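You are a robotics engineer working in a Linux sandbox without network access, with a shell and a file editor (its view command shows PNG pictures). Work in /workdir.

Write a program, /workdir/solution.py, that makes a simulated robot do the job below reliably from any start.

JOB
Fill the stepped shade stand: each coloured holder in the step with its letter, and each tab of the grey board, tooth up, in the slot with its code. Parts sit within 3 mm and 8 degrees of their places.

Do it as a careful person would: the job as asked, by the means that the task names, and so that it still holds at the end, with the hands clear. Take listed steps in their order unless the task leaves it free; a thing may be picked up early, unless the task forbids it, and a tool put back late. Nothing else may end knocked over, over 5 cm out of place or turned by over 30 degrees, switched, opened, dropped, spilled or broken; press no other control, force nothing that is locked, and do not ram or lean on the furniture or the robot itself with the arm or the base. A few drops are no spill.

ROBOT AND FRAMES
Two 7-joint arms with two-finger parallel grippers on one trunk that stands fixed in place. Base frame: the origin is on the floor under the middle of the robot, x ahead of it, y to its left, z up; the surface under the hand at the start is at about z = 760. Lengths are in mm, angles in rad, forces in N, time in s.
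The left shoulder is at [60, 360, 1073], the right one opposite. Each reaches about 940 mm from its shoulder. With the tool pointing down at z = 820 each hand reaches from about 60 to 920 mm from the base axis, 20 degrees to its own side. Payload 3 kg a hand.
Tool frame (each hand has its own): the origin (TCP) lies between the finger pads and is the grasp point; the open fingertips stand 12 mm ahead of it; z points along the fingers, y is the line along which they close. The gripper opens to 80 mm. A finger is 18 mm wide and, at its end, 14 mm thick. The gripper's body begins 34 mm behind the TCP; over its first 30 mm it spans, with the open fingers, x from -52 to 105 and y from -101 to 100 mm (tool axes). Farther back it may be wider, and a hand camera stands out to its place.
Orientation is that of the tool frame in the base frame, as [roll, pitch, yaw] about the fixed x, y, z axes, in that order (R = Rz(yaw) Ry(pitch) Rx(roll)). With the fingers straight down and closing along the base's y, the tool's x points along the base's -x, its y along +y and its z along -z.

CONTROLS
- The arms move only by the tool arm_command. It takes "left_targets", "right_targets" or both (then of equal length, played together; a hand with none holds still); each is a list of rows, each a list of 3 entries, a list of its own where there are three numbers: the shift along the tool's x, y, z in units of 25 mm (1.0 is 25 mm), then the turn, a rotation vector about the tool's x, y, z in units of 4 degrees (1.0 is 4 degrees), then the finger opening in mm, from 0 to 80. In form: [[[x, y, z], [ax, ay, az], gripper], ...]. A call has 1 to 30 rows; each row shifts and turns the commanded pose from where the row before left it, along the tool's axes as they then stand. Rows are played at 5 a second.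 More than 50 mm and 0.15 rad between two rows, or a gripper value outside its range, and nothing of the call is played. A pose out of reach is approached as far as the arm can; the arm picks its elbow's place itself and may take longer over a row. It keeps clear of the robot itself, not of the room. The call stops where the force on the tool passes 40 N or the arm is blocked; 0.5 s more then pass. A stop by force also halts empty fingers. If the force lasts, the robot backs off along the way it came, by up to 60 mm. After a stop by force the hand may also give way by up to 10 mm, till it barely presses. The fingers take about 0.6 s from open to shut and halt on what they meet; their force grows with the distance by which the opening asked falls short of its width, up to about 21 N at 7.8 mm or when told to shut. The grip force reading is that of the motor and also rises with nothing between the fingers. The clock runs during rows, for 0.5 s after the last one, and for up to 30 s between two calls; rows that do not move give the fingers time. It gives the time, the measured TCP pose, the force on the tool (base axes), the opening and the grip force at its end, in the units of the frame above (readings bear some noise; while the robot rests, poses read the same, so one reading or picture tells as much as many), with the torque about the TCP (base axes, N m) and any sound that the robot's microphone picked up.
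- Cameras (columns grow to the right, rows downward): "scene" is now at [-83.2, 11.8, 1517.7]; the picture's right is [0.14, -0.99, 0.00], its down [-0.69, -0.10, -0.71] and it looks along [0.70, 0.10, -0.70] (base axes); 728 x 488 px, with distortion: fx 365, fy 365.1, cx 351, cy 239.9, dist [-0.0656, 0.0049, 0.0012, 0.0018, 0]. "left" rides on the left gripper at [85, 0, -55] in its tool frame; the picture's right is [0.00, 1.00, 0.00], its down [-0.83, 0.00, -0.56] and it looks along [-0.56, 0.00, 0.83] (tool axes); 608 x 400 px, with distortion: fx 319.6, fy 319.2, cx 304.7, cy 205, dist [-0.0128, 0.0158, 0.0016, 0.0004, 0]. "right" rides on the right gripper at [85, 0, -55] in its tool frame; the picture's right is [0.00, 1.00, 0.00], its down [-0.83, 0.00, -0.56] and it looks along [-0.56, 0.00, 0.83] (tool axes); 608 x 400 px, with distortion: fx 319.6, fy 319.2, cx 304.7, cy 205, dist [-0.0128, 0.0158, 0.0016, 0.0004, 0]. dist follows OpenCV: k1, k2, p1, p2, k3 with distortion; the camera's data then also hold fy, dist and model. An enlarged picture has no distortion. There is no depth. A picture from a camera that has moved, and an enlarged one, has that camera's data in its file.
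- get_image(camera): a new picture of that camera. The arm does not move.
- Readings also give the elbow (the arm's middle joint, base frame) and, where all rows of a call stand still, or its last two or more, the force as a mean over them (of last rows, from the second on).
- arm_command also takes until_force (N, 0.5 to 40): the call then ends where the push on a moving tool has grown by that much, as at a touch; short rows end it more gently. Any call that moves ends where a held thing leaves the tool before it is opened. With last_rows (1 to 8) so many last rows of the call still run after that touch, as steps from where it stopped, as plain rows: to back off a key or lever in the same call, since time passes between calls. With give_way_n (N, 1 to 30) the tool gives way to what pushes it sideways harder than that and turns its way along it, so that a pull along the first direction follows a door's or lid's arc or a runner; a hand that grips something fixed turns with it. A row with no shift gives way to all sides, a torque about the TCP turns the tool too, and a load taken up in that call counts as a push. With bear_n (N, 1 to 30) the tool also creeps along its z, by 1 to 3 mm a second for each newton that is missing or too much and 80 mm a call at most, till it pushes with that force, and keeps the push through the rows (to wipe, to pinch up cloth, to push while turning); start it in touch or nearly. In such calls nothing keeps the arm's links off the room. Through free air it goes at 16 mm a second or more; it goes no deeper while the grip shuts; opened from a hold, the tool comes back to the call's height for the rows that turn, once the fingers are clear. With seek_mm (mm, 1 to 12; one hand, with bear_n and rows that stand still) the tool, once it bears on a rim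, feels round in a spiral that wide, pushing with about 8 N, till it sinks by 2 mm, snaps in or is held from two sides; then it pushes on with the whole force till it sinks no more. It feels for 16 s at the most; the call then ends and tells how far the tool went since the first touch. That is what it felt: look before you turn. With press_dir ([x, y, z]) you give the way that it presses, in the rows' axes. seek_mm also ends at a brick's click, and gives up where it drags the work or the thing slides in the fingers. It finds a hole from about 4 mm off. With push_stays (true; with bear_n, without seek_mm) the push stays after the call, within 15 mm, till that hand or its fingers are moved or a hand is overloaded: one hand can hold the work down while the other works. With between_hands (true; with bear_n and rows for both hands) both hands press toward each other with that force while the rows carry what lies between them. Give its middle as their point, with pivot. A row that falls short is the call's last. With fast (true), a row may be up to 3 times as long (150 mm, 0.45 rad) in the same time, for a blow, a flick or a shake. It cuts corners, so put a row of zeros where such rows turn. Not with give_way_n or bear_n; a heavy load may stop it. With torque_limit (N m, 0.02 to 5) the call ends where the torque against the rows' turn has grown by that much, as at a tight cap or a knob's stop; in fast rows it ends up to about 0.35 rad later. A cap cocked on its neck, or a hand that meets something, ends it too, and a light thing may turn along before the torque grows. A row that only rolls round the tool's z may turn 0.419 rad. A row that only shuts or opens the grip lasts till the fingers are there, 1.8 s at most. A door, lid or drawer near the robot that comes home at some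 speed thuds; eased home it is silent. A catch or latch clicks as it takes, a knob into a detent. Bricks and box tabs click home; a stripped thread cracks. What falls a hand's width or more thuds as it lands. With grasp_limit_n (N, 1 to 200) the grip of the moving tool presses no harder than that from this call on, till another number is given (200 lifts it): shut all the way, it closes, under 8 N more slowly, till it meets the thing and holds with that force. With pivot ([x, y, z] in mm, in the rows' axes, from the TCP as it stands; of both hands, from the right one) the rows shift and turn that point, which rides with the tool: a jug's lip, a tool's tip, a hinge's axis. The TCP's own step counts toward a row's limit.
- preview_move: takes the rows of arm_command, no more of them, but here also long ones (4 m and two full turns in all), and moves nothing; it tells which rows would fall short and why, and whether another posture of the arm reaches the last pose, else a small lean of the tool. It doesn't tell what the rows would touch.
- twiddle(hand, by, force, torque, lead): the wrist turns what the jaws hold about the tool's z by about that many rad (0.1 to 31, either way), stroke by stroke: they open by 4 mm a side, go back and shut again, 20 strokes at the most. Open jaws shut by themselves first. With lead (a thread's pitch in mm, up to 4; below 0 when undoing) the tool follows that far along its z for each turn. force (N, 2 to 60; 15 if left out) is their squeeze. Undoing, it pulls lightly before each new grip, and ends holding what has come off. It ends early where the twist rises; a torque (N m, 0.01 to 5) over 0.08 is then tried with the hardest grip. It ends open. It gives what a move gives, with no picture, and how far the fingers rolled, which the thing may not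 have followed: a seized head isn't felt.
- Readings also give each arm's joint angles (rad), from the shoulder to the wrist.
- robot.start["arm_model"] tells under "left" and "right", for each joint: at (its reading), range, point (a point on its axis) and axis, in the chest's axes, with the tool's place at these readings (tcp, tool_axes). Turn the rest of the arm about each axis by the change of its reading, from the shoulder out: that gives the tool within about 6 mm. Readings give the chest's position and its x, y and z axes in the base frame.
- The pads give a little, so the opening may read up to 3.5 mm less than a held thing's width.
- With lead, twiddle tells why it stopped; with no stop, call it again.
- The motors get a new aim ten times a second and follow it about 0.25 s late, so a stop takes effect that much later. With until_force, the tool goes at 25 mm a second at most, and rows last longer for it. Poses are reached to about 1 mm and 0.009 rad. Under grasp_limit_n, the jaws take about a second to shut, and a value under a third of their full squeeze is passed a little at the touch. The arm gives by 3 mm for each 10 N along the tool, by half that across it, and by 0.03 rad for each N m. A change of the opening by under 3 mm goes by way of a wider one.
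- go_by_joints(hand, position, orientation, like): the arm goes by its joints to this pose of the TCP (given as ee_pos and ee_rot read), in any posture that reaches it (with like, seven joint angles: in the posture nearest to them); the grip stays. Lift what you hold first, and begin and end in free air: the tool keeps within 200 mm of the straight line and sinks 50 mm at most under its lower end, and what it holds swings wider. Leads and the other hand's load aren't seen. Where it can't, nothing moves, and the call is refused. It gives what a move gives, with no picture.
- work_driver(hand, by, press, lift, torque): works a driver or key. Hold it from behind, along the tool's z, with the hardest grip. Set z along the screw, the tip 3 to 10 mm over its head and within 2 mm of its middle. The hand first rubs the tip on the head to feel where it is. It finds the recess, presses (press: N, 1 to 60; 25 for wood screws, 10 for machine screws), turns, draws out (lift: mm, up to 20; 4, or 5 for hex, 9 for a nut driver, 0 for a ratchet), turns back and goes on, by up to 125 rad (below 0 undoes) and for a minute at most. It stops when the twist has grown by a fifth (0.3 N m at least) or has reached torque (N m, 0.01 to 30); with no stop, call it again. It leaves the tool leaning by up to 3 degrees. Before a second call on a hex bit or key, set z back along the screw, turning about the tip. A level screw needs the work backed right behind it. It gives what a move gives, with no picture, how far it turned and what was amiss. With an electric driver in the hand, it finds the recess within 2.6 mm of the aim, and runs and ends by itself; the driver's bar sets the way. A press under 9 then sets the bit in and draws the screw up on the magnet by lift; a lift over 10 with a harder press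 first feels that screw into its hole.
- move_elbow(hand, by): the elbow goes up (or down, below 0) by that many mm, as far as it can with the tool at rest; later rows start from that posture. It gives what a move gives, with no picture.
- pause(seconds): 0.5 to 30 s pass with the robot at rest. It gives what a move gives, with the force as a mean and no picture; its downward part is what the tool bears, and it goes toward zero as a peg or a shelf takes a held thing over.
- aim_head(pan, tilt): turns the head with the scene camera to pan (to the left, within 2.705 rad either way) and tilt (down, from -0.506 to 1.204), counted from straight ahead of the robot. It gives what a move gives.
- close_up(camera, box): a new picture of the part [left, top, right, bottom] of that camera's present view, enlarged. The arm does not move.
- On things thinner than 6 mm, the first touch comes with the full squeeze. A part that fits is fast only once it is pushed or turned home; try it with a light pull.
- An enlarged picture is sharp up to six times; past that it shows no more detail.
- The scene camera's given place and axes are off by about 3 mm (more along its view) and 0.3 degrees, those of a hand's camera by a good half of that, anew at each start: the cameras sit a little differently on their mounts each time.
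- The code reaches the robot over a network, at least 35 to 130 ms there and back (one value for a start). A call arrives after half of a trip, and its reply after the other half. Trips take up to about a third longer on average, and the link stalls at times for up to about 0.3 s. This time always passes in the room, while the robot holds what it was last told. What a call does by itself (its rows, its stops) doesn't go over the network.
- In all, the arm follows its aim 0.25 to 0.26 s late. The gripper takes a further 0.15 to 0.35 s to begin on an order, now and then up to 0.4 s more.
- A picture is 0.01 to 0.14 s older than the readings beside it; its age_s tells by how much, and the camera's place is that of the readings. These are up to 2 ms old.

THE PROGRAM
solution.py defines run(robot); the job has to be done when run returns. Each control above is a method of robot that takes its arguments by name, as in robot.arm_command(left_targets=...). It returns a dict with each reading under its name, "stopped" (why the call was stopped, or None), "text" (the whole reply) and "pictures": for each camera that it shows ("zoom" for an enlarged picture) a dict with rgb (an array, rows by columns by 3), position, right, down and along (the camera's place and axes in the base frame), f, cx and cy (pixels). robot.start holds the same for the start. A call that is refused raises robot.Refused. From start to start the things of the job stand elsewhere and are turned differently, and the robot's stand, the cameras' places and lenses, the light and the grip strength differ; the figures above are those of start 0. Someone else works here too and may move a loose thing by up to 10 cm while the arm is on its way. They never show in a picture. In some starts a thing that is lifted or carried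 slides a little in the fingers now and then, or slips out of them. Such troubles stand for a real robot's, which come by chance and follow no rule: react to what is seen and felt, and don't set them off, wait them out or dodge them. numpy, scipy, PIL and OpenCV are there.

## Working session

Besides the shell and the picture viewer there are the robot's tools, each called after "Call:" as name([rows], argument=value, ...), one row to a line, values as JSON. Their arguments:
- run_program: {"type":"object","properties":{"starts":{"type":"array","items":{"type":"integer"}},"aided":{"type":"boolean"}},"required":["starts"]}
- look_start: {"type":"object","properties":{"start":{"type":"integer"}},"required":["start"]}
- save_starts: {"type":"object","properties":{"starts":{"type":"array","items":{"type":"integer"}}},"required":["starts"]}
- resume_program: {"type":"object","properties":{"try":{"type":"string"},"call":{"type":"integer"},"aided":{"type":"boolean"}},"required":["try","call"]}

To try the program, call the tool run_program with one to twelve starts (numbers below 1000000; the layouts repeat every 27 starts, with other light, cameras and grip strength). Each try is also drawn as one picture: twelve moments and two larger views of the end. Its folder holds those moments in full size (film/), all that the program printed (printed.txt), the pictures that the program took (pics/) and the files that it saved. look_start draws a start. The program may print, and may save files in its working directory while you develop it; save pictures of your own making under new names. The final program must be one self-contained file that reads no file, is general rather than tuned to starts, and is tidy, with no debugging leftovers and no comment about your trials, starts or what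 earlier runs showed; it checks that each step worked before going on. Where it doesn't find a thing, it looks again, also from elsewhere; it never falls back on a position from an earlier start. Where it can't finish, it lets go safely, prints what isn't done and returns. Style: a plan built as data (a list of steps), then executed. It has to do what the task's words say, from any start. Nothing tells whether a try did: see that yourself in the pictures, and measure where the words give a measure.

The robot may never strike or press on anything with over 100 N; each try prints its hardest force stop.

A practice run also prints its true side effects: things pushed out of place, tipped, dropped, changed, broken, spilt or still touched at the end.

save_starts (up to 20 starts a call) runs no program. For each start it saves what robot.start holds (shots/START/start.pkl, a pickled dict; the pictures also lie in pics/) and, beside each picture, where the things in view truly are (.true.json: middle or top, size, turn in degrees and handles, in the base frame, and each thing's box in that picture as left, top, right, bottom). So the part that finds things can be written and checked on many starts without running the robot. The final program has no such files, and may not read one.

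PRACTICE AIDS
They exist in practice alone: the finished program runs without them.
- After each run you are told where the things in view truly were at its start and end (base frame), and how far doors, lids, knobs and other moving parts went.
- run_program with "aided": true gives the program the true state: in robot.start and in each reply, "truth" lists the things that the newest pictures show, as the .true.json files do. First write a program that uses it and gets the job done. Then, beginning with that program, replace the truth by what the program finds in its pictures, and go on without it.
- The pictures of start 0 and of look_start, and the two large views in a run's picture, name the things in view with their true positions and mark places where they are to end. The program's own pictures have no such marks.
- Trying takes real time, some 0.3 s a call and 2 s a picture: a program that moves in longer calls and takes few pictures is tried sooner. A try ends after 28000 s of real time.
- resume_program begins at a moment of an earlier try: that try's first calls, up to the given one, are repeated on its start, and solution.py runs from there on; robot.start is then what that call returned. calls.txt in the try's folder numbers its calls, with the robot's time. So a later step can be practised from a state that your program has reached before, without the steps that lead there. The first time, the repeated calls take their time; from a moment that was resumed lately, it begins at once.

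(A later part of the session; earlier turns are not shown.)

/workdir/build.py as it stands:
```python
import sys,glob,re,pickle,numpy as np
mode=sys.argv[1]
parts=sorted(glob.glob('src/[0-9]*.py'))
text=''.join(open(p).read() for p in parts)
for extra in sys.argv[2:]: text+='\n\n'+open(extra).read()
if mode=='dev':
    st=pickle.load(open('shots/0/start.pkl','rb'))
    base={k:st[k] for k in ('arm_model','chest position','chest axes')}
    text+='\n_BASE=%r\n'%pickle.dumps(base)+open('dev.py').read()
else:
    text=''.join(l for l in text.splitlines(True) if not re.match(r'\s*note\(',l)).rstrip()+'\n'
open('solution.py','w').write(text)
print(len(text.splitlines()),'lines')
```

```bash
cd /workdir && cp -r src src_036 && python3 build.py final && cat src/1_parts.py src/3_arms.py
```

```text
2353 lines
"""Fill the stepped shade stand: three holders into their steps, twelve tabs into their slots.

Parts are found by fitting their known shapes to camera pictures. Every grasp is chosen
against a model of the arms and a map of what stands on the desk. Lengths are in mm; a
"frame" is a 4x4 pose, in the base frame unless its name says otherwise.
"""
import contextlib
import copy
import functools
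import itertools
from collections import namedtuple

import cv2
import numpy as np
from numpy.linalg import inv, norm
from scipy import ndimage
from scipy.optimize import differential_evolution, least_squares, linear_sum_assignment
from scipy.sparse.csgraph import dijkstra
from scipy.spatial import KDTree
from scipy.spatial.transform import Rotation


class Trouble(Exception):
    """A step did not work out; looking again and retrying may help."""


def ask(robot, control, **arguments):
    """The reply of one of the robot's controls."""
    try:
        return getattr(robot, control)(**arguments)
    except robot.Refused as refusal:
        raise Trouble(f"{control} was refused: {refusal}") from refusal


# ---------------------------------------------------------------------------- frames

def shift(x=0.0, y=0.0, z=0.0):
    frame = np.eye(4)
    frame[:3, 3] = x, y, z
    return frame


def spin(vector):
    """The frame turned by a rotation vector in radians."""
    frame = np.eye(4)
    frame[:3, :3] = cv2.Rodrigues(np.asarray(vector, float))[0]
    return frame


def turn(axis, degrees):
    return spin(np.eye(3)["xyz".index(axis)] * np.radians(degrees))


def motion_of(six):
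    """The frame of a shift and a rotation vector, given as six numbers."""
    return shift(*six[:3]) @ spin(six[3:])


def frame_of(position, axes):
    frame = shift(*position)
    frame[:3, :3] = Rotation.from_matrix(np.transpose(axes)).as_matrix()
    return frame


def rotation_of(frame):
    return Rotation.from_matrix(frame[:3, :3]).as_rotvec()


def place(frame, points):
    return np.asarray(points, float) @ frame[:3, :3].T + frame[:3, 3]


def place_all(frames, points):
    """The points placed by each of the frames."""
    return points @ frames[:, :3, :3].transpose(0, 2, 1) + frames[:, None, :3, 3]


def about(point, motion):
    """The motion carried out about a point instead of the origin."""
    return shift(*point) @ motion @ shift(*-np.asarray(point, float))


def raised(frame, height):
    return shift(z=height) @ frame


def gap(a, b):
    """Distance and angle in degrees between two frames."""
    return norm(a[:3, 3] - b[:3, 3]), np.degrees(norm(rotation_of(inv(a) @ b)))


def blend(a, b, share):
    return shift(*share * (b - a)[:3, 3]) @ a @ spin(share * rotation_of(inv(a) @ b))


def heading(vector):
    return np.degrees(np.arctan2(vector[1], vector[0]))


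def spread(limit, step):
    count = int(round(limit / step))
    return np.arange(-count, count + 1) * step


def batches(items, size):
    return [items[first:first + size] for first in range(0, len(items), size)]


DOWN = turn("y", 180)


# ---------------------------------------------------------------------------- the parts

def loop(corners):
    return list(zip(corners, corners[1:] + corners[:1]))


def outline(x0, x1, y0, y1, z):
    return loop([(x0, y0, z), (x1, y0, z), (x1, y1, z), (x0, y1, z)])


def keyed_outline(x, half_x, half_y, cut, z):
    """A rectangle with its two rear corners cut off."""
    side = [(x - half_x, half_y), (x + half_x - cut, half_y), (x + half_x, half_y - cut)]
    return loop([(a, b, z) for a, b in side] + [(a, -b, z) for a, b in side[::-1]])


def uprights(half_x, half_y, z0, z1, x=0.0, y=0.0):
    return [((x + a, y + b, z0), (x + a, y + b, z1))
            for a in (-half_x, half_x) for b in (-half_y, half_y)]


def block(half_x, half_y, z0, z1, x=0.0, y=0.0):
    return (x - half_x, y - half_y, z0), (x + half_x, y + half_y, z1)


def corners_of(box):
    return np.array(list(itertools.product(*np.transpose(box))))


def skin(box, spacing):
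    """Points all over the surface of a box."""
    ticks = [np.linspace(a, b, int(np.ceil((b - a) / spacing)) + 1) for a, b in zip(*box)]
    points = np.stack(np.meshgrid(*ticks), -1).reshape(-1, 3)
    return points[((points == box[0]) | (points == box[1])).any(1)]


class Shape:
    """A rigid part: solid boxes, and points along the edges that show in a picture."""

    def __init__(self, builds, spacing):
        boxes, edges = (sum(lists, []) for lists in zip(*builds))
        self.boxes = np.array(boxes, float)
        self.centre = (self.boxes[:, 0].min(0) + self.boxes[:, 1].max(0)) / 2
        self.corners = np.vstack([corners_of(box) for box in self.boxes])
        self.skin = np.vstack([skin(box, 2 * spacing) for box in self.boxes])
        points, tangents = [], []
        for start, end in np.array(edges, float):
            length = norm(end - start)
            count = max(2, int(length / spacing))
            margin = min(0.2, 1.0 / length)
            share = margin + (1 - 2 * margin) * (np.arange(count) + 0.5) / count
            points.append(start + share[:, None] * (end - start))
            tangents.append(np.tile((end - start) / length, (count, 1)))
        self.points, self.tangents = np.vstack(points), np.vstack(tangents)

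    def joined(self, other, offset):
        """This shape with the boxes and edges of another one, set at an offset."""
        both = copy.copy(self)
        both.boxes = np.vstack([self.boxes, other.boxes + offset])
        both.points = np.vstack([self.points, other.points[::2] + offset])
        both.tangents = np.vstack([self.tangents, other.tangents[::2]])
        return both


DESK_Z = 760.0
LETTERS = "ABC"
CODES = [letter + digit for letter in LETTERS for digit in "1234"]

# Board frame: the middle of its top; x runs up the steps, y along them to the left.
# The stand's frame is the same as long as nobody has shifted it on the board.
BOARD_HALF = (100.0, 205.0)
BOARD_THICKNESS = 6.0
STEPS = [(-6.0, 10.0), (32.0, 21.0), (70.0, 32.0)]
LETTER_PATCH_Y = 59.5
SOCKETS = [(x, side * y) for side in (1, -1) for x in (8.0, 60.0) for y in (108.0, 142.0, 176.0)]
SOCKET_DEPTH = 12.0
POCKET_DEPTH = 6.0

# Holder frame: the middle of its sole; x runs from the codes to the slots, slot 1 lies at +y.
HOLDER_HEIGHT = 24.0
SLOT_X = 6.1
SLOT_Y = {"1": 37.5, "2": 12.5, "3": -12.5, "4": -37.5}
SLOT_DEPTH = 14.0

# Tab frame: the middle of its lower end; x runs through the flat handle, z up to the tooth.
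TAB_HALF = (1.5, 4.8)
TAB_SHOULDER = 42.0
TAB_LENGTH = 57.0
TAB_BAND = (17.5, 24.0)
TAB_REST, TAB_SLANT = 2.5, 2.1  # lying flat: the height of its middle, and how the tooth props it up


def board_build():
    boxes, edges = [block(*BOARD_HALF, -BOARD_THICKNESS, 0)], []
    for x, y in SOCKETS:
        boxes.append(block(5, 8.1, 0, SOCKET_DEPTH, x, y))
        edges += outline(x - 5, x + 5, y - 8.1, y + 8.1, SOCKET_DEPTH)
        edges += uprights(5, 8.1, 0, SOCKET_DEPTH, x, y)
    return boxes, edges


def stand_build():
    boxes, edges = [], []
    for x, z in STEPS:
        boxes += [block(19, 68, 0, z, x), block(8.3, 50.3, z, z + 6, x - 4),
                  block(12.3, 42.3, z, z + 6, x)]
        edges += outline(x - 19, x + 19, -68, 68, z) + keyed_outline(x, 12.3, 50.3, 8, z + 6.2)
        for y in (-LETTER_PATCH_Y, LETTER_PATCH_Y):
            edges += outline(x - 8, x + 8, y - 6.5, y + 6.5, z)
    return boxes, edges


def holder_build():
    boxes = [block(12, 50, 6, 24), block(5.4, 46.4, 0, 6, -3), block(8.4, 40.4, 0, 6)]
    edges = outline(-12, 12, -50, 50, 24) + outline(-12, 12, -50, 50, 6) + uprights(12, 50, 6, 24)
    edges += keyed_outline(0, 8.4, 46.4, 6, 0)
    edges += [((-12, y, 24), (12, y, 24)) for y in (-25, 0, 25)]
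    for y in SLOT_Y.values():
        edges += outline(SLOT_X - 2.1, SLOT_X + 2.1, y - 5.4, y + 5.4, 23.8)
    return boxes, edges


def tab_build():
    x, y = TAB_HALF
    boxes = [block(x, y, 0, TAB_SHOULDER), block(3.3, 3.6, 46, 52), block(1.5, 4.3, 52, TAB_LENGTH)]
    edges = uprights(x, y, 0, TAB_SHOULDER) + outline(-x, x, -y, y, 0)
    edges += outline(-x, x, -y, y, TAB_SHOULDER)
    edges += [((side, -y, z), (side, y, z)) for side in (-x, x) for z in TAB_BAND]
    return boxes, edges


BOARD, STAND = Shape([board_build()], 1.5), Shape([stand_build()], 3.0)
BOARD_WITH_STAND = Shape([board_build(), stand_build()], 3.0)
HOLDER, TAB = Shape([holder_build()], 2.0), Shape([tab_build()], 1.0)

# The printed characters as pen strokes, 10 units high: (width, strokes).
GLYPHS = {
    "A": (5.2, [[(1, .9), (2.2, 9.1), (3, 9.1), (4.2, .9)], [(1.3, 2.7), (3.9, 2.7)]]),
    "B": (5.0, [[(1, 5.4), (2.5, 5.4), (4, 4.4), (4, 1.8), (3.2, .9), (1, .9), (1, 9.1), (3, 9.1),
                 (3.8, 8.2), (3.8, 6.4), (2.5, 5.4)]]),
    "C": (4.9, [[(3.9, 7.2), (3.9, 8.3), (3.3, 9.1), (1.7, 9.1), (1, 8.3), (1, 1.7), (1.7, .9),
                 (3.3, .9), (3.9, 1.7), (3.9, 3.2)]]),
    "1": (3.4, [[(2.4, .9), (2.4, 9.1), (.8, 8)]]),
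    "2": (5.0, [[(1, 7.2), (1, 8.2), (1.7, 9.1), (3.3, 9.1), (4, 8.2), (4, 6.8), (1.1, 2.5),
                 (1.1, .9), (4.1, .9)]]),
    "3": (5.0, [[(1, 7.4), (1, 8.3), (1.7, 9.1), (3.2, 9.1), (3.9, 8.2), (3.9, 6.4), (2.6, 5.4),
                 (4, 4.4), (4, 1.8), (3.3, .9), (1.7, .9), (1, 1.8), (1, 3.2)]]),
    "4": (5.4, [[(3.7, .9), (3.7, 9.1), (2.8, 9.1), (.9, 2.6), (4.6, 2.6)]]),
}
PRINT_SCALE = 4

# A flat patch on a part: its middle, its reading directions and its size.
Face = namedtuple("Face", "middle right up width height")


def face_points(face):
    across = (np.arange(int(face.width * PRINT_SCALE)) + 0.5) / PRINT_SCALE - face.width / 2
    down = (np.arange(int(face.height * PRINT_SCALE)) + 0.5) / PRINT_SCALE - face.height / 2
    return (np.array(face.middle) + across[None, :, None] * np.array(face.right)
            - down[:, None, None] * np.array(face.up))


def printed(face, words, size):
    """The ink on a face (1 where dark); words are (text, right of middle, above middle)."""
    fine = 4 * PRINT_SCALE
    ink = np.zeros((int(face.height * fine), int(face.width * fine)), np.uint8)
    unit = size / 10
    for text, right, up in words:
        left = right - unit * (sum(GLYPHS[c][0] + 0.7 for c in text) - 0.7) / 2
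        for width, strokes in (GLYPHS[c] for c in text):
            for stroke in strokes:
                xy = np.array(stroke) * unit + (left, up - size / 2)
                pixels = (xy * (1, -1) + (face.width / 2, face.height / 2)) * fine
                cv2.polylines(ink, [pixels.astype(np.int32)], False, 255, int(1.9 * unit * fine))
            left += unit * (width + 0.7)
    shape = (int(face.width * PRINT_SCALE), int(face.height * PRINT_SCALE))
    return cv2.resize(ink, shape, interpolation=cv2.INTER_AREA).astype(np.float32) / 255


def holder_faces(letter):
    """The four long faces of a holder, each with its ink."""
    top = Face((0, 0, 24), (0, -1, 0), (1, 0, 0), 96, 22)
    front = Face((-12, 0, 15), (0, -1, 0), (0, 0, 1), 96, 15)
    back = Face((12, 0, 15), (0, 1, 0), (0, 0, 1), 96, 15)
    sole = Face((0, 0, 0), (0, 1, 0), (1, 0, 0), 78, 14)
    top_ink = printed(top, [(letter + d, -y, -5.0) for d, y in SLOT_Y.items()], 10)
    spots = face_points(top)
    for y in SLOT_Y.values():
        top_ink[(abs(spots[..., 0] - SLOT_X) < 2.1) & (abs(spots[..., 1] - y) < 5.4)] = 1
    front_ink = printed(front, [(letter + d, -y, 0.8) for d, y in SLOT_Y.items()], 10)
    return [(top, top_ink), (front, front_ink), (back, printed(back, [], 10)),
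            (sole, printed(sole, [], 10))]


def tab_face(side, z, length):
    """A patch on the front (side -1) or back (side 1) of a tab; its code reads upward."""
    return Face((side * TAB_HALF[0], 0, z), (0, 0, 1), (0, -side, 0), length, 8.5)


HOLDER_FACES = {letter: holder_faces(letter) for letter in LETTERS}
TAB_INK = {code: printed(tab_face(-1, 0, 12), [(code, 0, 0)], 8.6) for code in CODES}
TAB_CODE_Z = 33.2


# ---------------------------------------------------------------------------- the arms

SIDES = {"left": 1, "right": -1}
CAMERA_MOUNT = frame_of((85, 0, -55), [(0, 1, 0), (-0.8275, 0, -0.5614), (-0.5614, 0, 0.8275)])
FINGER_TIP = 12.0
HAND_BOXES = np.array([
    block(21, 101, -108, -34), block(31, 40, -108, -70), block(13, 17, -82, -44, -41),  # body
    block(17, 15, -83, -48, 93), block(24, 7, -98, -68, 54),  # camera and its bracket
    block(25, 46, -146, -108, 0, 46), block(8, 52, -128, -108, 0, -52)], float)  # handle, cable
FINGER_BOXES = np.array([((-9, 0, -6), (9, 14.5, FINGER_TIP)), ((-10, 3, -12), (10, 19, -6)),
                         ((-10, 6, -18), (10, 23, -12)), ((-11, 6, -34), (11, 27.5, -18))], float)
HAND_SKIN = np.vstack([skin(box, 6.0) for box in HAND_BOXES])
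FINGER_SKIN = np.vstack([skin(box, 3.0) for box in FINGER_BOXES])
UNDERSIDE = np.array([(np.cos(a) * np.sin(b), np.sin(a) * np.sin(b), -np.cos(b))
                      for b, count in ((0, 1), (0.4, 7), (0.8, 12), (1.2, 16), (1.57, 16))
                      for a in np.arange(count) * 2 * np.pi / count])
ROW_LIMIT = 30
PACE = 45.0
STRAIGHTEST_ELBOW = 0.68


def both_fingers(points, opening):
    moved = points + (0, opening / 2, 0)
    return np.concatenate([moved, moved * (1, -1, 1)])


def jaws(opening):
    """Points on both fingers and on the path of their tips as they close."""
    path = [(x, share * opening, FINGER_TIP) for x in spread(9, 4.5) for share in spread(0.4, 0.1)]
    return np.vstack([both_fingers(FINGER_SKIN, opening), path])


def gripper_boxes(opening):
    return np.concatenate([HAND_BOXES, np.sort(both_fingers(FINGER_BOXES, opening), axis=1)])


class Kinematics:
    """An arm's joints and bulk. Postures keep the third joint at zero, so the elbow is up."""

    def __init__(self, start, side):
        model = start["arm_model"][side]
        chest = frame_of(start["chest position"], start["chest axes"])
        self.rest, self.limits = np.array(model["at"]), np.array(model["range"])
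        self.limits = self.limits + (0.12, -0.12)
        self.limits[3, 0], self.limits[5, 0] = STRAIGHTEST_ELBOW, 0.25
        self.pivots, self.axes = place(chest, model["point"]), model["axis"] @ chest[:3, :3].T
        self.axes /= norm(self.axes, axis=1, keepdims=True)
        self.tool = chest @ frame_of(model["tcp"], model["tool_axes"])
        self.twists = np.zeros((7, 4, 4))
        self.twists[:, :3, :3] = np.cross(np.eye(3), self.axes[:, None])
        self.twists[:, :3, 3] = np.cross(self.pivots, self.axes)
        wrist = self.pivots[4]
        back = self.axes[4] * np.sign(self.axes[4] @ (self.pivots[3] - wrist))
        inward = -SIDES[side] * self.axes[5]
        self.forearm = np.array([np.r_[wrist + a * back + b * inward, radius] for a, b, radius in (
            (0, 0, 56), (0, 75, 56), (70, 75, 48), (140, 45, 52), (210, 10, 58), (280, 0, 60), (350, 0, 62))])
        self.wrist = np.array([(0, 0, -130, 51), (0, 0, -165, 49), (0, 0, -207, 53), (0, 0, -235, 50)], float)

    def links(self, postures):
        """For each joint, how the link behind it has moved from the rest posture."""
        angles = (postures - self.rest).T[..., None, None]
        twists = self.twists[:, None]
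        turns = np.eye(4) + np.sin(angles) * twists + (1 - np.cos(angles)) * (twists @ twists)
        return np.array(list(itertools.accumulate(turns, np.matmul)))

    def tools(self, postures):
        return self.links(postures)[-1] @ self.tool

    def solve(self, goals):
        """A posture for each tool frame, and whether it really gets there."""
        postures = np.tile((0.0, 0.5, 0.0, 1.6, 0.0, 1.1, 0.0), (len(goals), 1))
        postures[:, 0] = np.arctan2(*(goals[:, :2, 3] - self.pivots[0, :2]).T[::-1]) * self.axes[0, 2]
        left_over = inv(self.tools(postures)) @ goals
        postures[:, 6] = (self.axes[6] @ self.tool[:3, 2]) * np.arctan2(
            left_over[:, 1, 0] - left_over[:, 0, 1], left_over[:, 0, 0] + left_over[:, 1, 1])
        for _ in range(16):
            links = self.links(postures)
            tools = links[-1] @ self.tool
            axes = np.einsum("jnab,jb->nja", links[..., :3, :3], self.axes)
            pivots = np.einsum("jnab,jb->nja", links[..., :3, :], np.c_[self.pivots, np.ones(7)])
            effect = np.dstack([np.cross(axes, tools[:, None, :3, 3] - pivots) / 300, axes])
            effect[:, 2] = 0
            error = np.c_[(goals - tools)[:, :3, 3] / 300,
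                          np.cross(tools[:, :3, :3], goals[:, :3, :3], axis=1).sum(2) / 2]
            step = np.linalg.solve(effect @ effect.transpose(0, 2, 1) + 1e-3 * np.eye(7),
                                   effect @ error[..., None])[..., 0]
            postures += step / np.maximum(1, abs(step).max(1, keepdims=True) / 0.4)
        middle = self.limits.mean(1)
        postures = (postures - middle + np.pi) % (2 * np.pi) - np.pi + middle
        within = ((postures > self.limits[:, 0]) & (postures < self.limits[:, 1])).all(1)
        return postures, within & (abs(self.tools(postures) - goals)[:, :3].max((1, 2)) < 0.1)

    def underside(self, postures):
        """Points on the lower surface of forearm and wrist."""
        links = self.links(postures)
        balls = [place_all(frames, spheres[:, :3])[:, :, None] + spheres[:, 3:, None] * UNDERSIDE
                 for frames, spheres in ((links[4], self.forearm), (links[-1] @ self.tool, self.wrist))]
        return np.concatenate(balls, 1).reshape(len(postures), -1, 3)


class Arm:
    """One arm with its gripper and camera."""

    def __init__(self, robot, side):
        self.robot, self.side = robot, side
        self.model = Kinematics(robot.start, side)
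        self.lens = Lens(robot.start["pictures"][side])
        self.read(robot.start)
        self.aim, self.opening = self.pose, 80.0

    def read(self, reply):
        self.pose = shift(*reply[self.side + "_ee_pos"])
        self.pose[:3, :3] = Rotation.from_euler("xyz", reply[self.side + "_ee_rot"]).as_matrix()
        self.posture = np.array(reply[self.side + "_joint angles"])
        self.width = float(np.clip(reply[self.side + "_gripper_width"], 0, 80))
        self.force = np.array(reply[self.side + "_force"])

    def rows_through(self, goals, pace):
        """Rows that lead straight from goal to goal, each with the frame that it ends in."""
        at = self.aim
        for goal in goals:
            distance, angle = gap(at, goal)
            count = int(max(distance / pace, angle / 7.5)) + 1
            stride, twist = (goal - at)[:3, 3] / count, rotation_of(inv(at) @ goal) / count
            for _ in range(count):
                row = [(stride @ at[:3, :3] / 25).tolist(), (np.degrees(twist) / 4).tolist(), self.opening]
                at = shift(*stride) @ at @ spin(twist)
                yield row, at

    def play(self, goals, pace=PACE, wait=0, **options):
        """Moves through the goals and then waits some rows; gives why it stopped early, if it did."""
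        steps = list(self.rows_through(list(goals) + [goals[-1]] * wait, pace))
        for batch in batches(steps, ROW_LIMIT):
            rows, ends = zip(*batch)
            reply = ask(self.robot, "arm_command", **{self.side + "_targets": list(rows)}, **options)
            self.read(reply)
            distance, angle = gap(self.pose, ends[-1])
            stopped = reply["stopped"] or ("the arm fell short" if distance > 12 or angle > 4 else None)
            lost_track = stopped or "out of reach" in reply["text"]
            trust = 1.0 if lost_track else 1 - 0.8 / max(1.0, distance / 1.6, angle / 0.8)
            self.aim = blend(ends[-1], self.pose, trust)
            if stopped:
                return stopped
        return None

    def move(self, goals, **options):
        stopped = self.play(goals, **options)
        if stopped:
            raise Trouble(f"the {self.side} arm stopped: {stopped}")

    def aim_for(self, goal):
        """The aim that allows for the share of the present error that tends to stay."""
        return goal @ inv(blend(self.aim, self.pose, 0.45)) @ self.aim

    def settle(self, goal, point=(0, 0, 0), within=0.7):
        """Goes to a goal nearby, again and again until a point of the tool is where the goal has it."""
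        for _ in range(4):
            miss = place(self.pose, point) - place(goal, point)
            if norm(miss * (1, 1, 0.6)) < within and gap(self.pose, goal)[1] < 0.8:
                return
            self.move([self.aim_for(goal)], pace=8.0, wait=1)

    def set_fingers(self, opening, **options):
        self.opening = opening
        if self.play([self.aim], **options):
            self.play([self.aim])

    def shut_slowly(self):
        """Draws a part straight between the fingers without flinging it round, then grips it firmly."""
        for _ in range(8):
            width = self.width
            self.set_fingers(0.0, grasp_limit_n=2)
            if self.width > width - 1:
                break
        self.set_fingers(0.0, grasp_limit_n=200)

    def bear_down(self, goals, force, **options):
        """Moves through the goals while pressing straight down."""
        self.play(goals, bear_n=force, press_dir=(-self.aim[2, :3]).tolist(), **options)
        self.aim = self.pose

    def raise_elbow(self):
        if abs(self.posture[2]) > 0.3:
            self.read(ask(self.robot, "move_elbow", hand=self.side, by=300))
            self.aim = self.pose

    def look(self, points=None):
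        """A picture from the hand's camera, enlarged around the points if any are given."""
        camera = self.pose @ CAMERA_MOUNT
        reply = ask(self.robot, "close_up", camera=self.side, box=self.lens.box_around(camera, points))
        fingers = self.pose, gripper_boxes(self.width)[len(HAND_BOXES):]
        return View(reply["pictures"]["zoom"], self.lens, camera, [fingers])
```

```bash
cd /workdir && cat src/4_planning.py src/5_parts_handling.py
```

```text
# ---------------------------------------------------------------------------- planning moves

# Left of the board, from here back and from this height up, the arms keep out for the bench lamp.
ROOF_X, ROOF_Y, ROOF_Z = -25.0, 325.0, 1150.0
SAMPLES_PER_ROW = 4
TOUCHING = 40.0


class Terrain:
    """How high everything on the desk reaches, and the room that this leaves for an arm."""

    def __init__(self, chart, ground, board, solids):
        self.chart, self.board = chart, board
        tops = np.zeros_like(ground)
        boxes = [place(frame, corners_of(box)) for frame, boxes in solids for box in boxes]
        for corners in sorted(boxes, key=lambda corners: corners[:, 2].max()):
            footprint = cv2.convexHull(chart.cells(corners)[:, ::-1].copy())
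            cv2.fillConvexPoly(tops, footprint, corners[:, 2].max())
        self.heights = {0: np.maximum(ground, tops)}

    def over(self, points, margin):
        """The height of each point over all that lies within the margin of it."""
        if margin not in self.heights:
            self.heights[margin] = cv2.dilate(self.heights[0], disc(margin))
        return points[..., 2] - self.chart.value(self.heights[margin], points, DESK_Z)

    def room(self, points, margin):
        return self.over(points, margin).min(-1)

    def bumping(self, before, after):
        """How unwelcome it is to slide a part's points from here to there: into something, or up an edge."""
        depths = -self.over(after, 1) * (self.over(before, 1) > -3.5)
        return 8 * (depths > 10).any(-1) + np.minimum(16, 250 * (abs(depths - 7) < 3.5).mean(-1))

    def under_roof(self, underside):
        x, y, _ = np.moveaxis(place(inv(self.board), underside), -1, 0)
        return ~((x > ROOF_X) & (y > ROOF_Y) & (underside[..., 2] + 60 > ROOF_Z)).any(-1)

    def bodies(self, model, tools, openings):
        """The tool frames within reach, by number; for each the points of the fingers, those of
        hand and forearm, and how near the joints come to their limits."""
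        postures, reached = model.solve(tools)
        underside = model.underside(postures)
        chosen = np.flatnonzero(reached & self.under_roof(underside))
        tools, postures = tools[chosen], postures[chosen]
        shut, parted = jaws(0.0), jaws(1.0)
        fingers = place_all(tools, shut + np.reshape(openings, (-1, 1, 1))[chosen] * (parted - shut))
        bulk = np.hstack([place_all(tools, HAND_SKIN), underside[chosen]])
        slack = np.minimum(postures - model.limits[:, 0], model.limits[:, 1] - postures)
        return chosen, fingers, bulk, np.maximum(0, 1 - slack / 0.3).sum(1)

    def strain(self, model, tools, openings, spare=0):
        """How unwelcome each tool frame is; infinite if out of reach or touching something."""
        strain = np.full(len(tools), np.inf)
        hopeful = np.flatnonzero((tools[:, 2, 2] < 0.1) & (self.room(place_all(tools, HAND_SKIN[::20]), 4) > 2))
        for batch in batches(hopeful, 50):
            chosen, fingers, bulk, stretch = self.bodies(model, tools[batch], np.array(openings)[batch])
            free = (self.room(fingers, 1 + spare) > 0.4 + spare) & (self.room(bulk, 4 + spare) > 2 + spare)
            close = sum(self.room(points, margin + spare) < height + spare for points, margin, height in (
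                (bulk, 12, 7), (bulk, 7, 4), (bulk, 7, 4), (fingers, 4, 0.4)))
            strain[batch[chosen]] = np.where(free, close + 2 * stretch, np.inf)
        return strain

    def crowding(self, model, tools, openings):
        """Like the strain, but by degrees, so that a search can follow it; TOUCHING is too much."""
        crowding = np.full(len(tools), 10 * TOUCHING)
        chosen, fingers, bulk, stretch = self.bodies(model, tools, openings)
        crowding[chosen] = 2 * stretch
        for points, margin, height, weight in (
                (fingers, 1, 0.4, TOUCHING), (fingers, 3, 0.4, 1), (bulk, 2, 1, TOUCHING),
                (bulk, 4, 2, 4), (bulk, 6, 3, 2), (bulk, 9, 5, 1.5), (bulk, 12, 7, 1)):
            count = (self.over(points, margin) < height).sum(1)
            crowding[chosen] += weight * ((count > 0) + 0.1 * np.log1p(count))
        return crowding

    def route(self, model, keys, carried):
        """Frames that lead through the keys and over all that is in the way, and a cost for them.

        carried are the points of the fingers and their load, in the tool's frame.
        """
        postures = sweep(model, keys)
        tools, underside = model.tools(postures), model.underside(postures)
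        points = np.hstack([place_all(tools, np.vstack([HAND_SKIN, carried])), underside])
        lacking = ndimage.maximum_filter1d(12 - self.room(points, 10), 2 * SAMPLES_PER_ROW + 1)
        lifts = arch_over(np.maximum(lacking[::SAMPLES_PER_ROW], 0))
        frames = [raised(tool, lift) for tool, lift in zip(tools[::SAMPLES_PER_ROW], lifts)]
        postures, reached = model.solve(np.array(frames))
        unfit = ~(reached & self.under_roof(model.underside(postures)))
        pauses = [2 if lift > 15 else 1 for lift in lifts[[0, -1]]]
        frames = frames[:1] * pauses[0] + frames[1:-1] + frames[-1:] * pauses[1]
        return frames[int(lifts[0] == 0):] + [keys[-1]], lifts.max() + 300 * unfit.mean() + 200 * unfit.any()

    def viewpoint(self, model, target, offset, yaw):
        """The cost and the tool frame of a look at the target, from about target + offset."""
        slides = spread(0.6, 0.15)
        strays = np.array([(x, y, 0) for x in slides for y in slides])
        eyes = target + offset + strays * norm(offset)
        rays = target + (eyes - target)[:, None] * np.linspace(0.15, 1, 60)[:, None]
        eye_costs = 9 * norm(strays, axis=1) + 6 * (self.room(rays, 0) < 0)
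        rolls = np.array([turn("z", roll) @ inv(CAMERA_MOUNT) for roll in range(0, 360, 15)])
        tools = (np.array([aimed(eye, target) for eye in eyes])[:, None] @ rolls).reshape(-1, 4, 4)
        twist = abs((heading(tools[:, :2, 1].T) - 90 - yaw + 180) % 360 - 180)
        costs = np.repeat(eye_costs, len(rolls)) + 2 * np.arccos(-tools[:, 2, 2]) ** 2 + twist / 90
        for batch in batches(costs.argsort(), 50):
            total = costs[batch] + self.strain(model, tools[batch], np.full(len(batch), 80), spare=14)
            if total.min() < np.inf:
                return total.min(), tools[batch[total.argmin()]]
        return np.inf, None


def aimed(eye, target):
    """A camera frame at the eye that looks at the target."""
    along = (target - eye) / norm(target - eye)
    right = np.cross(along, (1, 0, 0.5))
    right /= norm(right)
    return frame_of(eye, [right, np.cross(along, right), along])


def sweep(model, keys):
    """Postures that lead by the joints, at an even pace, through the key frames."""
    postures = model.solve(np.array(keys))[0]

    def between(shares):
        return np.transpose([np.interp(shares, range(len(keys)), joint) for joint in postures.T])

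    shares = np.linspace(0, len(keys) - 1, 37)
    tools = model.tools(between(shares))
    rows = np.cumsum([0] + [max(distance / (0.85 * PACE), angle / 7, 1e-6)
                            for distance, angle in map(gap, tools, tools[1:])])
    samples = np.linspace(0, rows[-1], SAMPLES_PER_ROW * (int(rows[-1]) + 1) + 1)
    return between(np.interp(samples, rows, shares))


def arch_over(values):
    """The lowest curve without dips that lies over the values."""
    arch = values.copy()
    for i, j in itertools.combinations(range(len(values)), 2):
        arch[i:j + 1] = np.maximum(arch[i:j + 1], np.linspace(values[i], values[j], j + 1 - i))
    return arch


def cheapest_chain(leg_costs):
    """The nodes on the cheapest way from the first node to the last, or none if there is no way."""
    totals, before = dijkstra(np.where(np.isinf(leg_costs), 0, leg_costs), indices=0, return_predecessors=True)
    chain = [len(leg_costs) - 1]
    while np.isfinite(totals[-1]) and chain[0] != 0:
        chain.insert(0, before[chain[0]])
    return chain if chain[0] == 0 else []


# ---------------------------------------------------------------------------- how the parts are handled

FROM_ABOVE = [(-60, 0, 165)]
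FROM_FRONT_OR_BACK = [(-110, 0, 125), (110, 0, 125)]
MISHAP_LIMIT, VAIN_SEARCH = 12, 4  # a vain search counts as this many mishaps
DROP = 2.5  # a part may be let go this far over the floor of its berth
PAST_FLOOR = 5.0  # a hand that aims this far past the floor is sure to feel it


class Thing:
    """frame is where the thing was last seen, or None while that is unknown."""

    def __init__(self, name, shape):
        self.name, self.shape, self.frame = name, shape, None

    def __str__(self):
        return self.name

    def middle(self, frame=None):
        return place(self.frame if frame is None else frame, self.shape.centre)

    def offset_from(self, frame):
        return norm(self.middle() - self.middle(frame)), gap(self.frame, frame)[1]

    def surroundings(self, frame=None, margin=0):
        outward = self.shape.corners - self.shape.centre
        corners = self.shape.centre + 1.25 * outward + margin * np.sign(outward)
        return place(self.frame if frame is None else frame, corners)


class Part(Thing):
    """A thing that is carried.

    berth is what it sits in, sighting the last close view of it, and trail the two ends of its last way.
    """

    def __init__(self, name, shape, code):
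        super().__init__(f"{name} {code}", shape)
        self.code, self.berth, self.sighting, self.trail = code, None, None, None
        self.mishaps = 0

    def given_up(self):
        return self.mishaps >= MISHAP_LIMIT

    def agrees_with(self, fit):
        return fit.support > self.least_support and np.less(self.offset_from(fit.frame), self.tolerance).all()

    def lies(self):
        return abs(self.frame[2, self.long_axis]) < 0.7

    def viewing_offsets(self):
        return FROM_ABOVE if self.lies() else FROM_FRONT_OR_BACK

    def levelled(self):
        """The frame that the part rolls into when level fingers close on it."""
        _, first, second = np.roll(self.frame[2, :3], -self.long_axis)
        roll = np.degrees(np.arctan2(first, second)) if self.lies() else 0.0
        return self.frame @ about(self.shape.centre, turn("xyz"[self.long_axis], 45 - (roll + 45) % 90))

    def refit_held(self, grip, view):
        """The part as it sits in the fingers, where it may have slid down and swung."""
        firm = fit_shape(self.shape, self.frame, [view], self.held_doubt, self.held_reaches)
        if grip.width < TAB_HALF[1] or view.steepness(self.middle()) > 0.96:
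            return firm  # Seen edge-on or from the top, a slide does not show; the descent feels it instead.
        tool = self.frame @ grip.frame
        slips = np.array([raised(tool @ turn("y", swing) @ inv(tool), -slide)
                          for slide in range(-2, 13) for swing in spread(self.swing, 3)])
        slid = search_shape(self.shape, self.frame, view, slips, self.held_doubt, blur=0.6, tries=2)
        return slid if slid.support > firm.support + 0.06 else firm

    def spine(self):
        """The frame in the middle of a lying part that has y along the part and x level."""
        along = self.frame[:3, self.long_axis]
        level = turn("z", heading(along) - 90)[:3, 0]
        return frame_of(self.middle(), [level, along, np.cross(level, along)])

    def attitude(self):
        """How the lying part is turned about its middle when it is laid down level."""
        return inv(self.spine()) @ self.levelled() @ shift(*self.shape.centre)

    def breadth(self):
        """How wide the lying part is for level fingers."""
        return float(self.widths @ abs(inv(self.levelled()) @ self.spine())[:3, 0])

    def makeshift_tools(self, choices, flip):
        """Tool frames in the spine's frame, and finger openings, for rows of choices.

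        A row holds: how far along the part (a share), how far aside, how much too high, and by
        how many degrees the hand is skewed, leans along the part and rolls over it.
        """
        along, aside, high, skew, _, roll = choices.T
        breadth, slant = self.breadth(), abs(np.tan(np.radians(skew)))
        tools = np.tile(np.eye(4), (len(choices), 1, 1))
        tools[:, :3, :3] = Rotation.from_euler("ZXY", choices[:, 3:], degrees=True).as_matrix()
        tools = tools @ turn("z", flip) @ DOWN
        x, y, z = tools[:, 2, :3].T
        tips = FINGER_TIP * z - 9 * abs(x) + breadth / 2 * abs(y) + np.maximum(0, -aside * y)
        tools[:, :2, 3] = aside[:, None] * tools[:, :2, 1]
        tools[:, 1, 3] += along * (self.grippable - breadth / 2 * slant - abs(aside) / 2) - 7 * tools[:, 1, 2]
        tools[:, 2, 3] = high - self.grip_depth - tips
        return tools, breadth * np.hypot(1, slant) + 18 * slant + 2 * abs(aside) + abs(roll) / 4 + 10


# A way to hold a part: the tool's frame in the part's, the part's width there, the finger
# openings for taking and for leaving it, and how much it is disliked. slack leads from that
# frame to the one before the fingers close, if they are to draw the part straight.
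Grip = namedtuple("Grip", "frame width taking leaving cost slack", defaults=[np.eye(4)])


class Berth:
    """A place for a part: the thing that carries it, its frame on that, and how deep it goes in."""

    def __init__(self, carrier, local, depth):
        self.carrier, self.local, self.depth = carrier, local, depth

    @property
    def frame(self):
        return self.carrier.frame @ self.local


def holder_grips():
    for roll, flip, offset, lean, depth in itertools.product(
            (0, 90, 180, 270), (-90, 90), (0, -20, 20, -37, 37), spread(45, 15), (6, 8, 15)):
        if depth == 15 or roll == 0:
            rise = 12 * np.cos(np.radians(lean)) + 9 * abs(np.sin(np.radians(lean))) - depth
            frame = (shift(*HOLDER.centre) @ turn("y", roll) @ shift(0, offset, 12 + rise)
                     @ turn("x", lean) @ turn("z", flip) @ DOWN)
            yield Grip(frame, 24.0, 38.0, 31.0, abs(offset) / 30 + abs(lean) / 15 + 2 * (depth < 8))


def tab_grips():
    """Grips on the flat of the handle and, less liked, across its edges."""
    for flip, lean in itertools.product((0, 180), spread(30, 7.5)):
        for height in (37.5, 39.5):
            frame = shift(z=height - abs(lean) / 12) @ turn("x", lean) @ turn("z", flip - 90) @ DOWN
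            yield Grip(frame, 3.0, 26.0, 17.0, abs(lean) / 12 + (height - 37.5) / 2)
        for height in (40.0, 46.0):
            frame = shift(z=height) @ turn("y", lean) @ turn("z", flip) @ DOWN
            yield Grip(frame, 9.6, 17.0, 16.0, 2.3 + abs(lean) / 12 + (height - 40) / 6)


def righting_grips():
    """Slanted grips with which a lying tab can be set upright; a fingertip's corner is near the ground."""
    for (yaw, width, reach), flip, lean in itertools.product(
            ((0, 9.6, 1.5), (-90, 3.0, 3.6)), (0, 180), (30, 45, 60, 75)):
        slant = turn("y", -lean) @ DOWN
        corner = place(slant, (-9, 0, FINGER_TIP))
        frame = turn("z", yaw) @ shift(*(reach, 0, 35) - corner) @ slant @ turn("z", flip)
        yield Grip(frame, width, width + 10, width + 7, abs(lean - 55) / 15)


def end_grips():
    """Grips on a lying tab from its foot to its tooth, for where the hand has no room across it."""
    for side, flip, lean in itertools.product((90, -90), (0, 180), spread(30, 15)):
        rise = FINGER_TIP * np.cos(np.radians(lean)) + 9 * abs(np.sin(np.radians(lean))) - 1.0
        flat = shift(*TAB.centre) @ turn("y", side - np.sign(side) * TAB_SLANT) @ turn("z", 90)
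        tool = shift(z=rise) @ turn("y", lean) @ turn("z", flip) @ DOWN
        yield Grip(flat @ tool, TAB_LENGTH, TAB_LENGTH + 10, TAB_LENGTH + 7, 3 + abs(lean) / 10)


def presses():
    """Tool frames that set the lowest part of the closed fingertips down on the origin."""
    tips = both_fingers(corners_of(FINGER_BOXES[0]), 0)
    for yaw, lean, roll in itertools.product(range(0, 360, 10), spread(20, 20), spread(15, 15)):
        tool = turn("z", yaw) @ turn("y", lean) @ turn("x", roll) @ DOWN
        corners = place(tool, tips)
        yield shift(*-corners[corners[:, 2] < corners[:, 2].min() + 1].mean(0)) @ tool


class Holder(Part):
    long_axis, grips = 1, list(holder_grips())
    lowest, safe_entry, tolerance = DROP, 1.5, (2.0, 3.0)
    least_support, loose_doubt = 0.6, HOLDER_DOUBT
    held_doubt, held_reaches, swing = (1, 3, 3, 4, 2, 0.5), (3.0, 2.0, 1.2, 0.8), 18
    widths, grippable, grip_depth = np.array([24.0, 100.0, 24.0]), 46.0, 3.0
    leeway = [(-1, 1), (-23, 23), (0, 5), (-20, 20), (-50, 50), (-25, 25)]
    dislikes = np.array([1, 1 / 15, 1 / 4, 1 / 4, 1 / 30, 1 / 6])

    def __init__(self, letter):
        super().__init__("holder", HOLDER, letter)

    def refit(self, frame, view, reach=6.0):
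        return refit_holder(self.code, frame, view, reach)


class Tab(Part):
    long_axis, upright_grips, lying_grips = 2, list(tab_grips()), [*righting_grips(), *end_grips()]
    lowest, safe_entry, tolerance = -PAST_FLOOR, 6.0, (3.0, 7.0)
    least_support, loose_doubt = 0.68, (0.5, 1.5, 1.5, 3, 0.7, 0.7)
    held_doubt, held_reaches, swing = (0.7, 0.7, 0.4, 1, 1, 0.5), (1.2, 0.8), 0
    widths, grippable, grip_depth = np.array([3.0, 9.6, 57.0]), 22.0, 4.0
    leeway = [(-1, 0.5), (-23, 23), (0, 3), (-50, 50), (-35, 35), (-0.5, 0.5)]
    dislikes = np.array([1, 1 / 15, 1 / 4, 1 / 20, 1 / 10, 0])

    def __init__(self, code):
        super().__init__("tab", TAB, code)

    @property
    def grips(self):
        return self.upright_grips + self.lying_grips * bool(self.lies())

    def refit(self, frame, view, reach=3.0):
        motions = desk_motions(self.middle(frame), spread(reach, 1))
        fit = search_shape(TAB, frame, view, motions, (0.7, 0.7, 1, 2, 2, 2), blur=0.6, tries=2)
        match = code_matches(fit.frame, view)[CODES.index(self.code)]
        return Fit(fit.frame, (fit.support + match) / 2)
```

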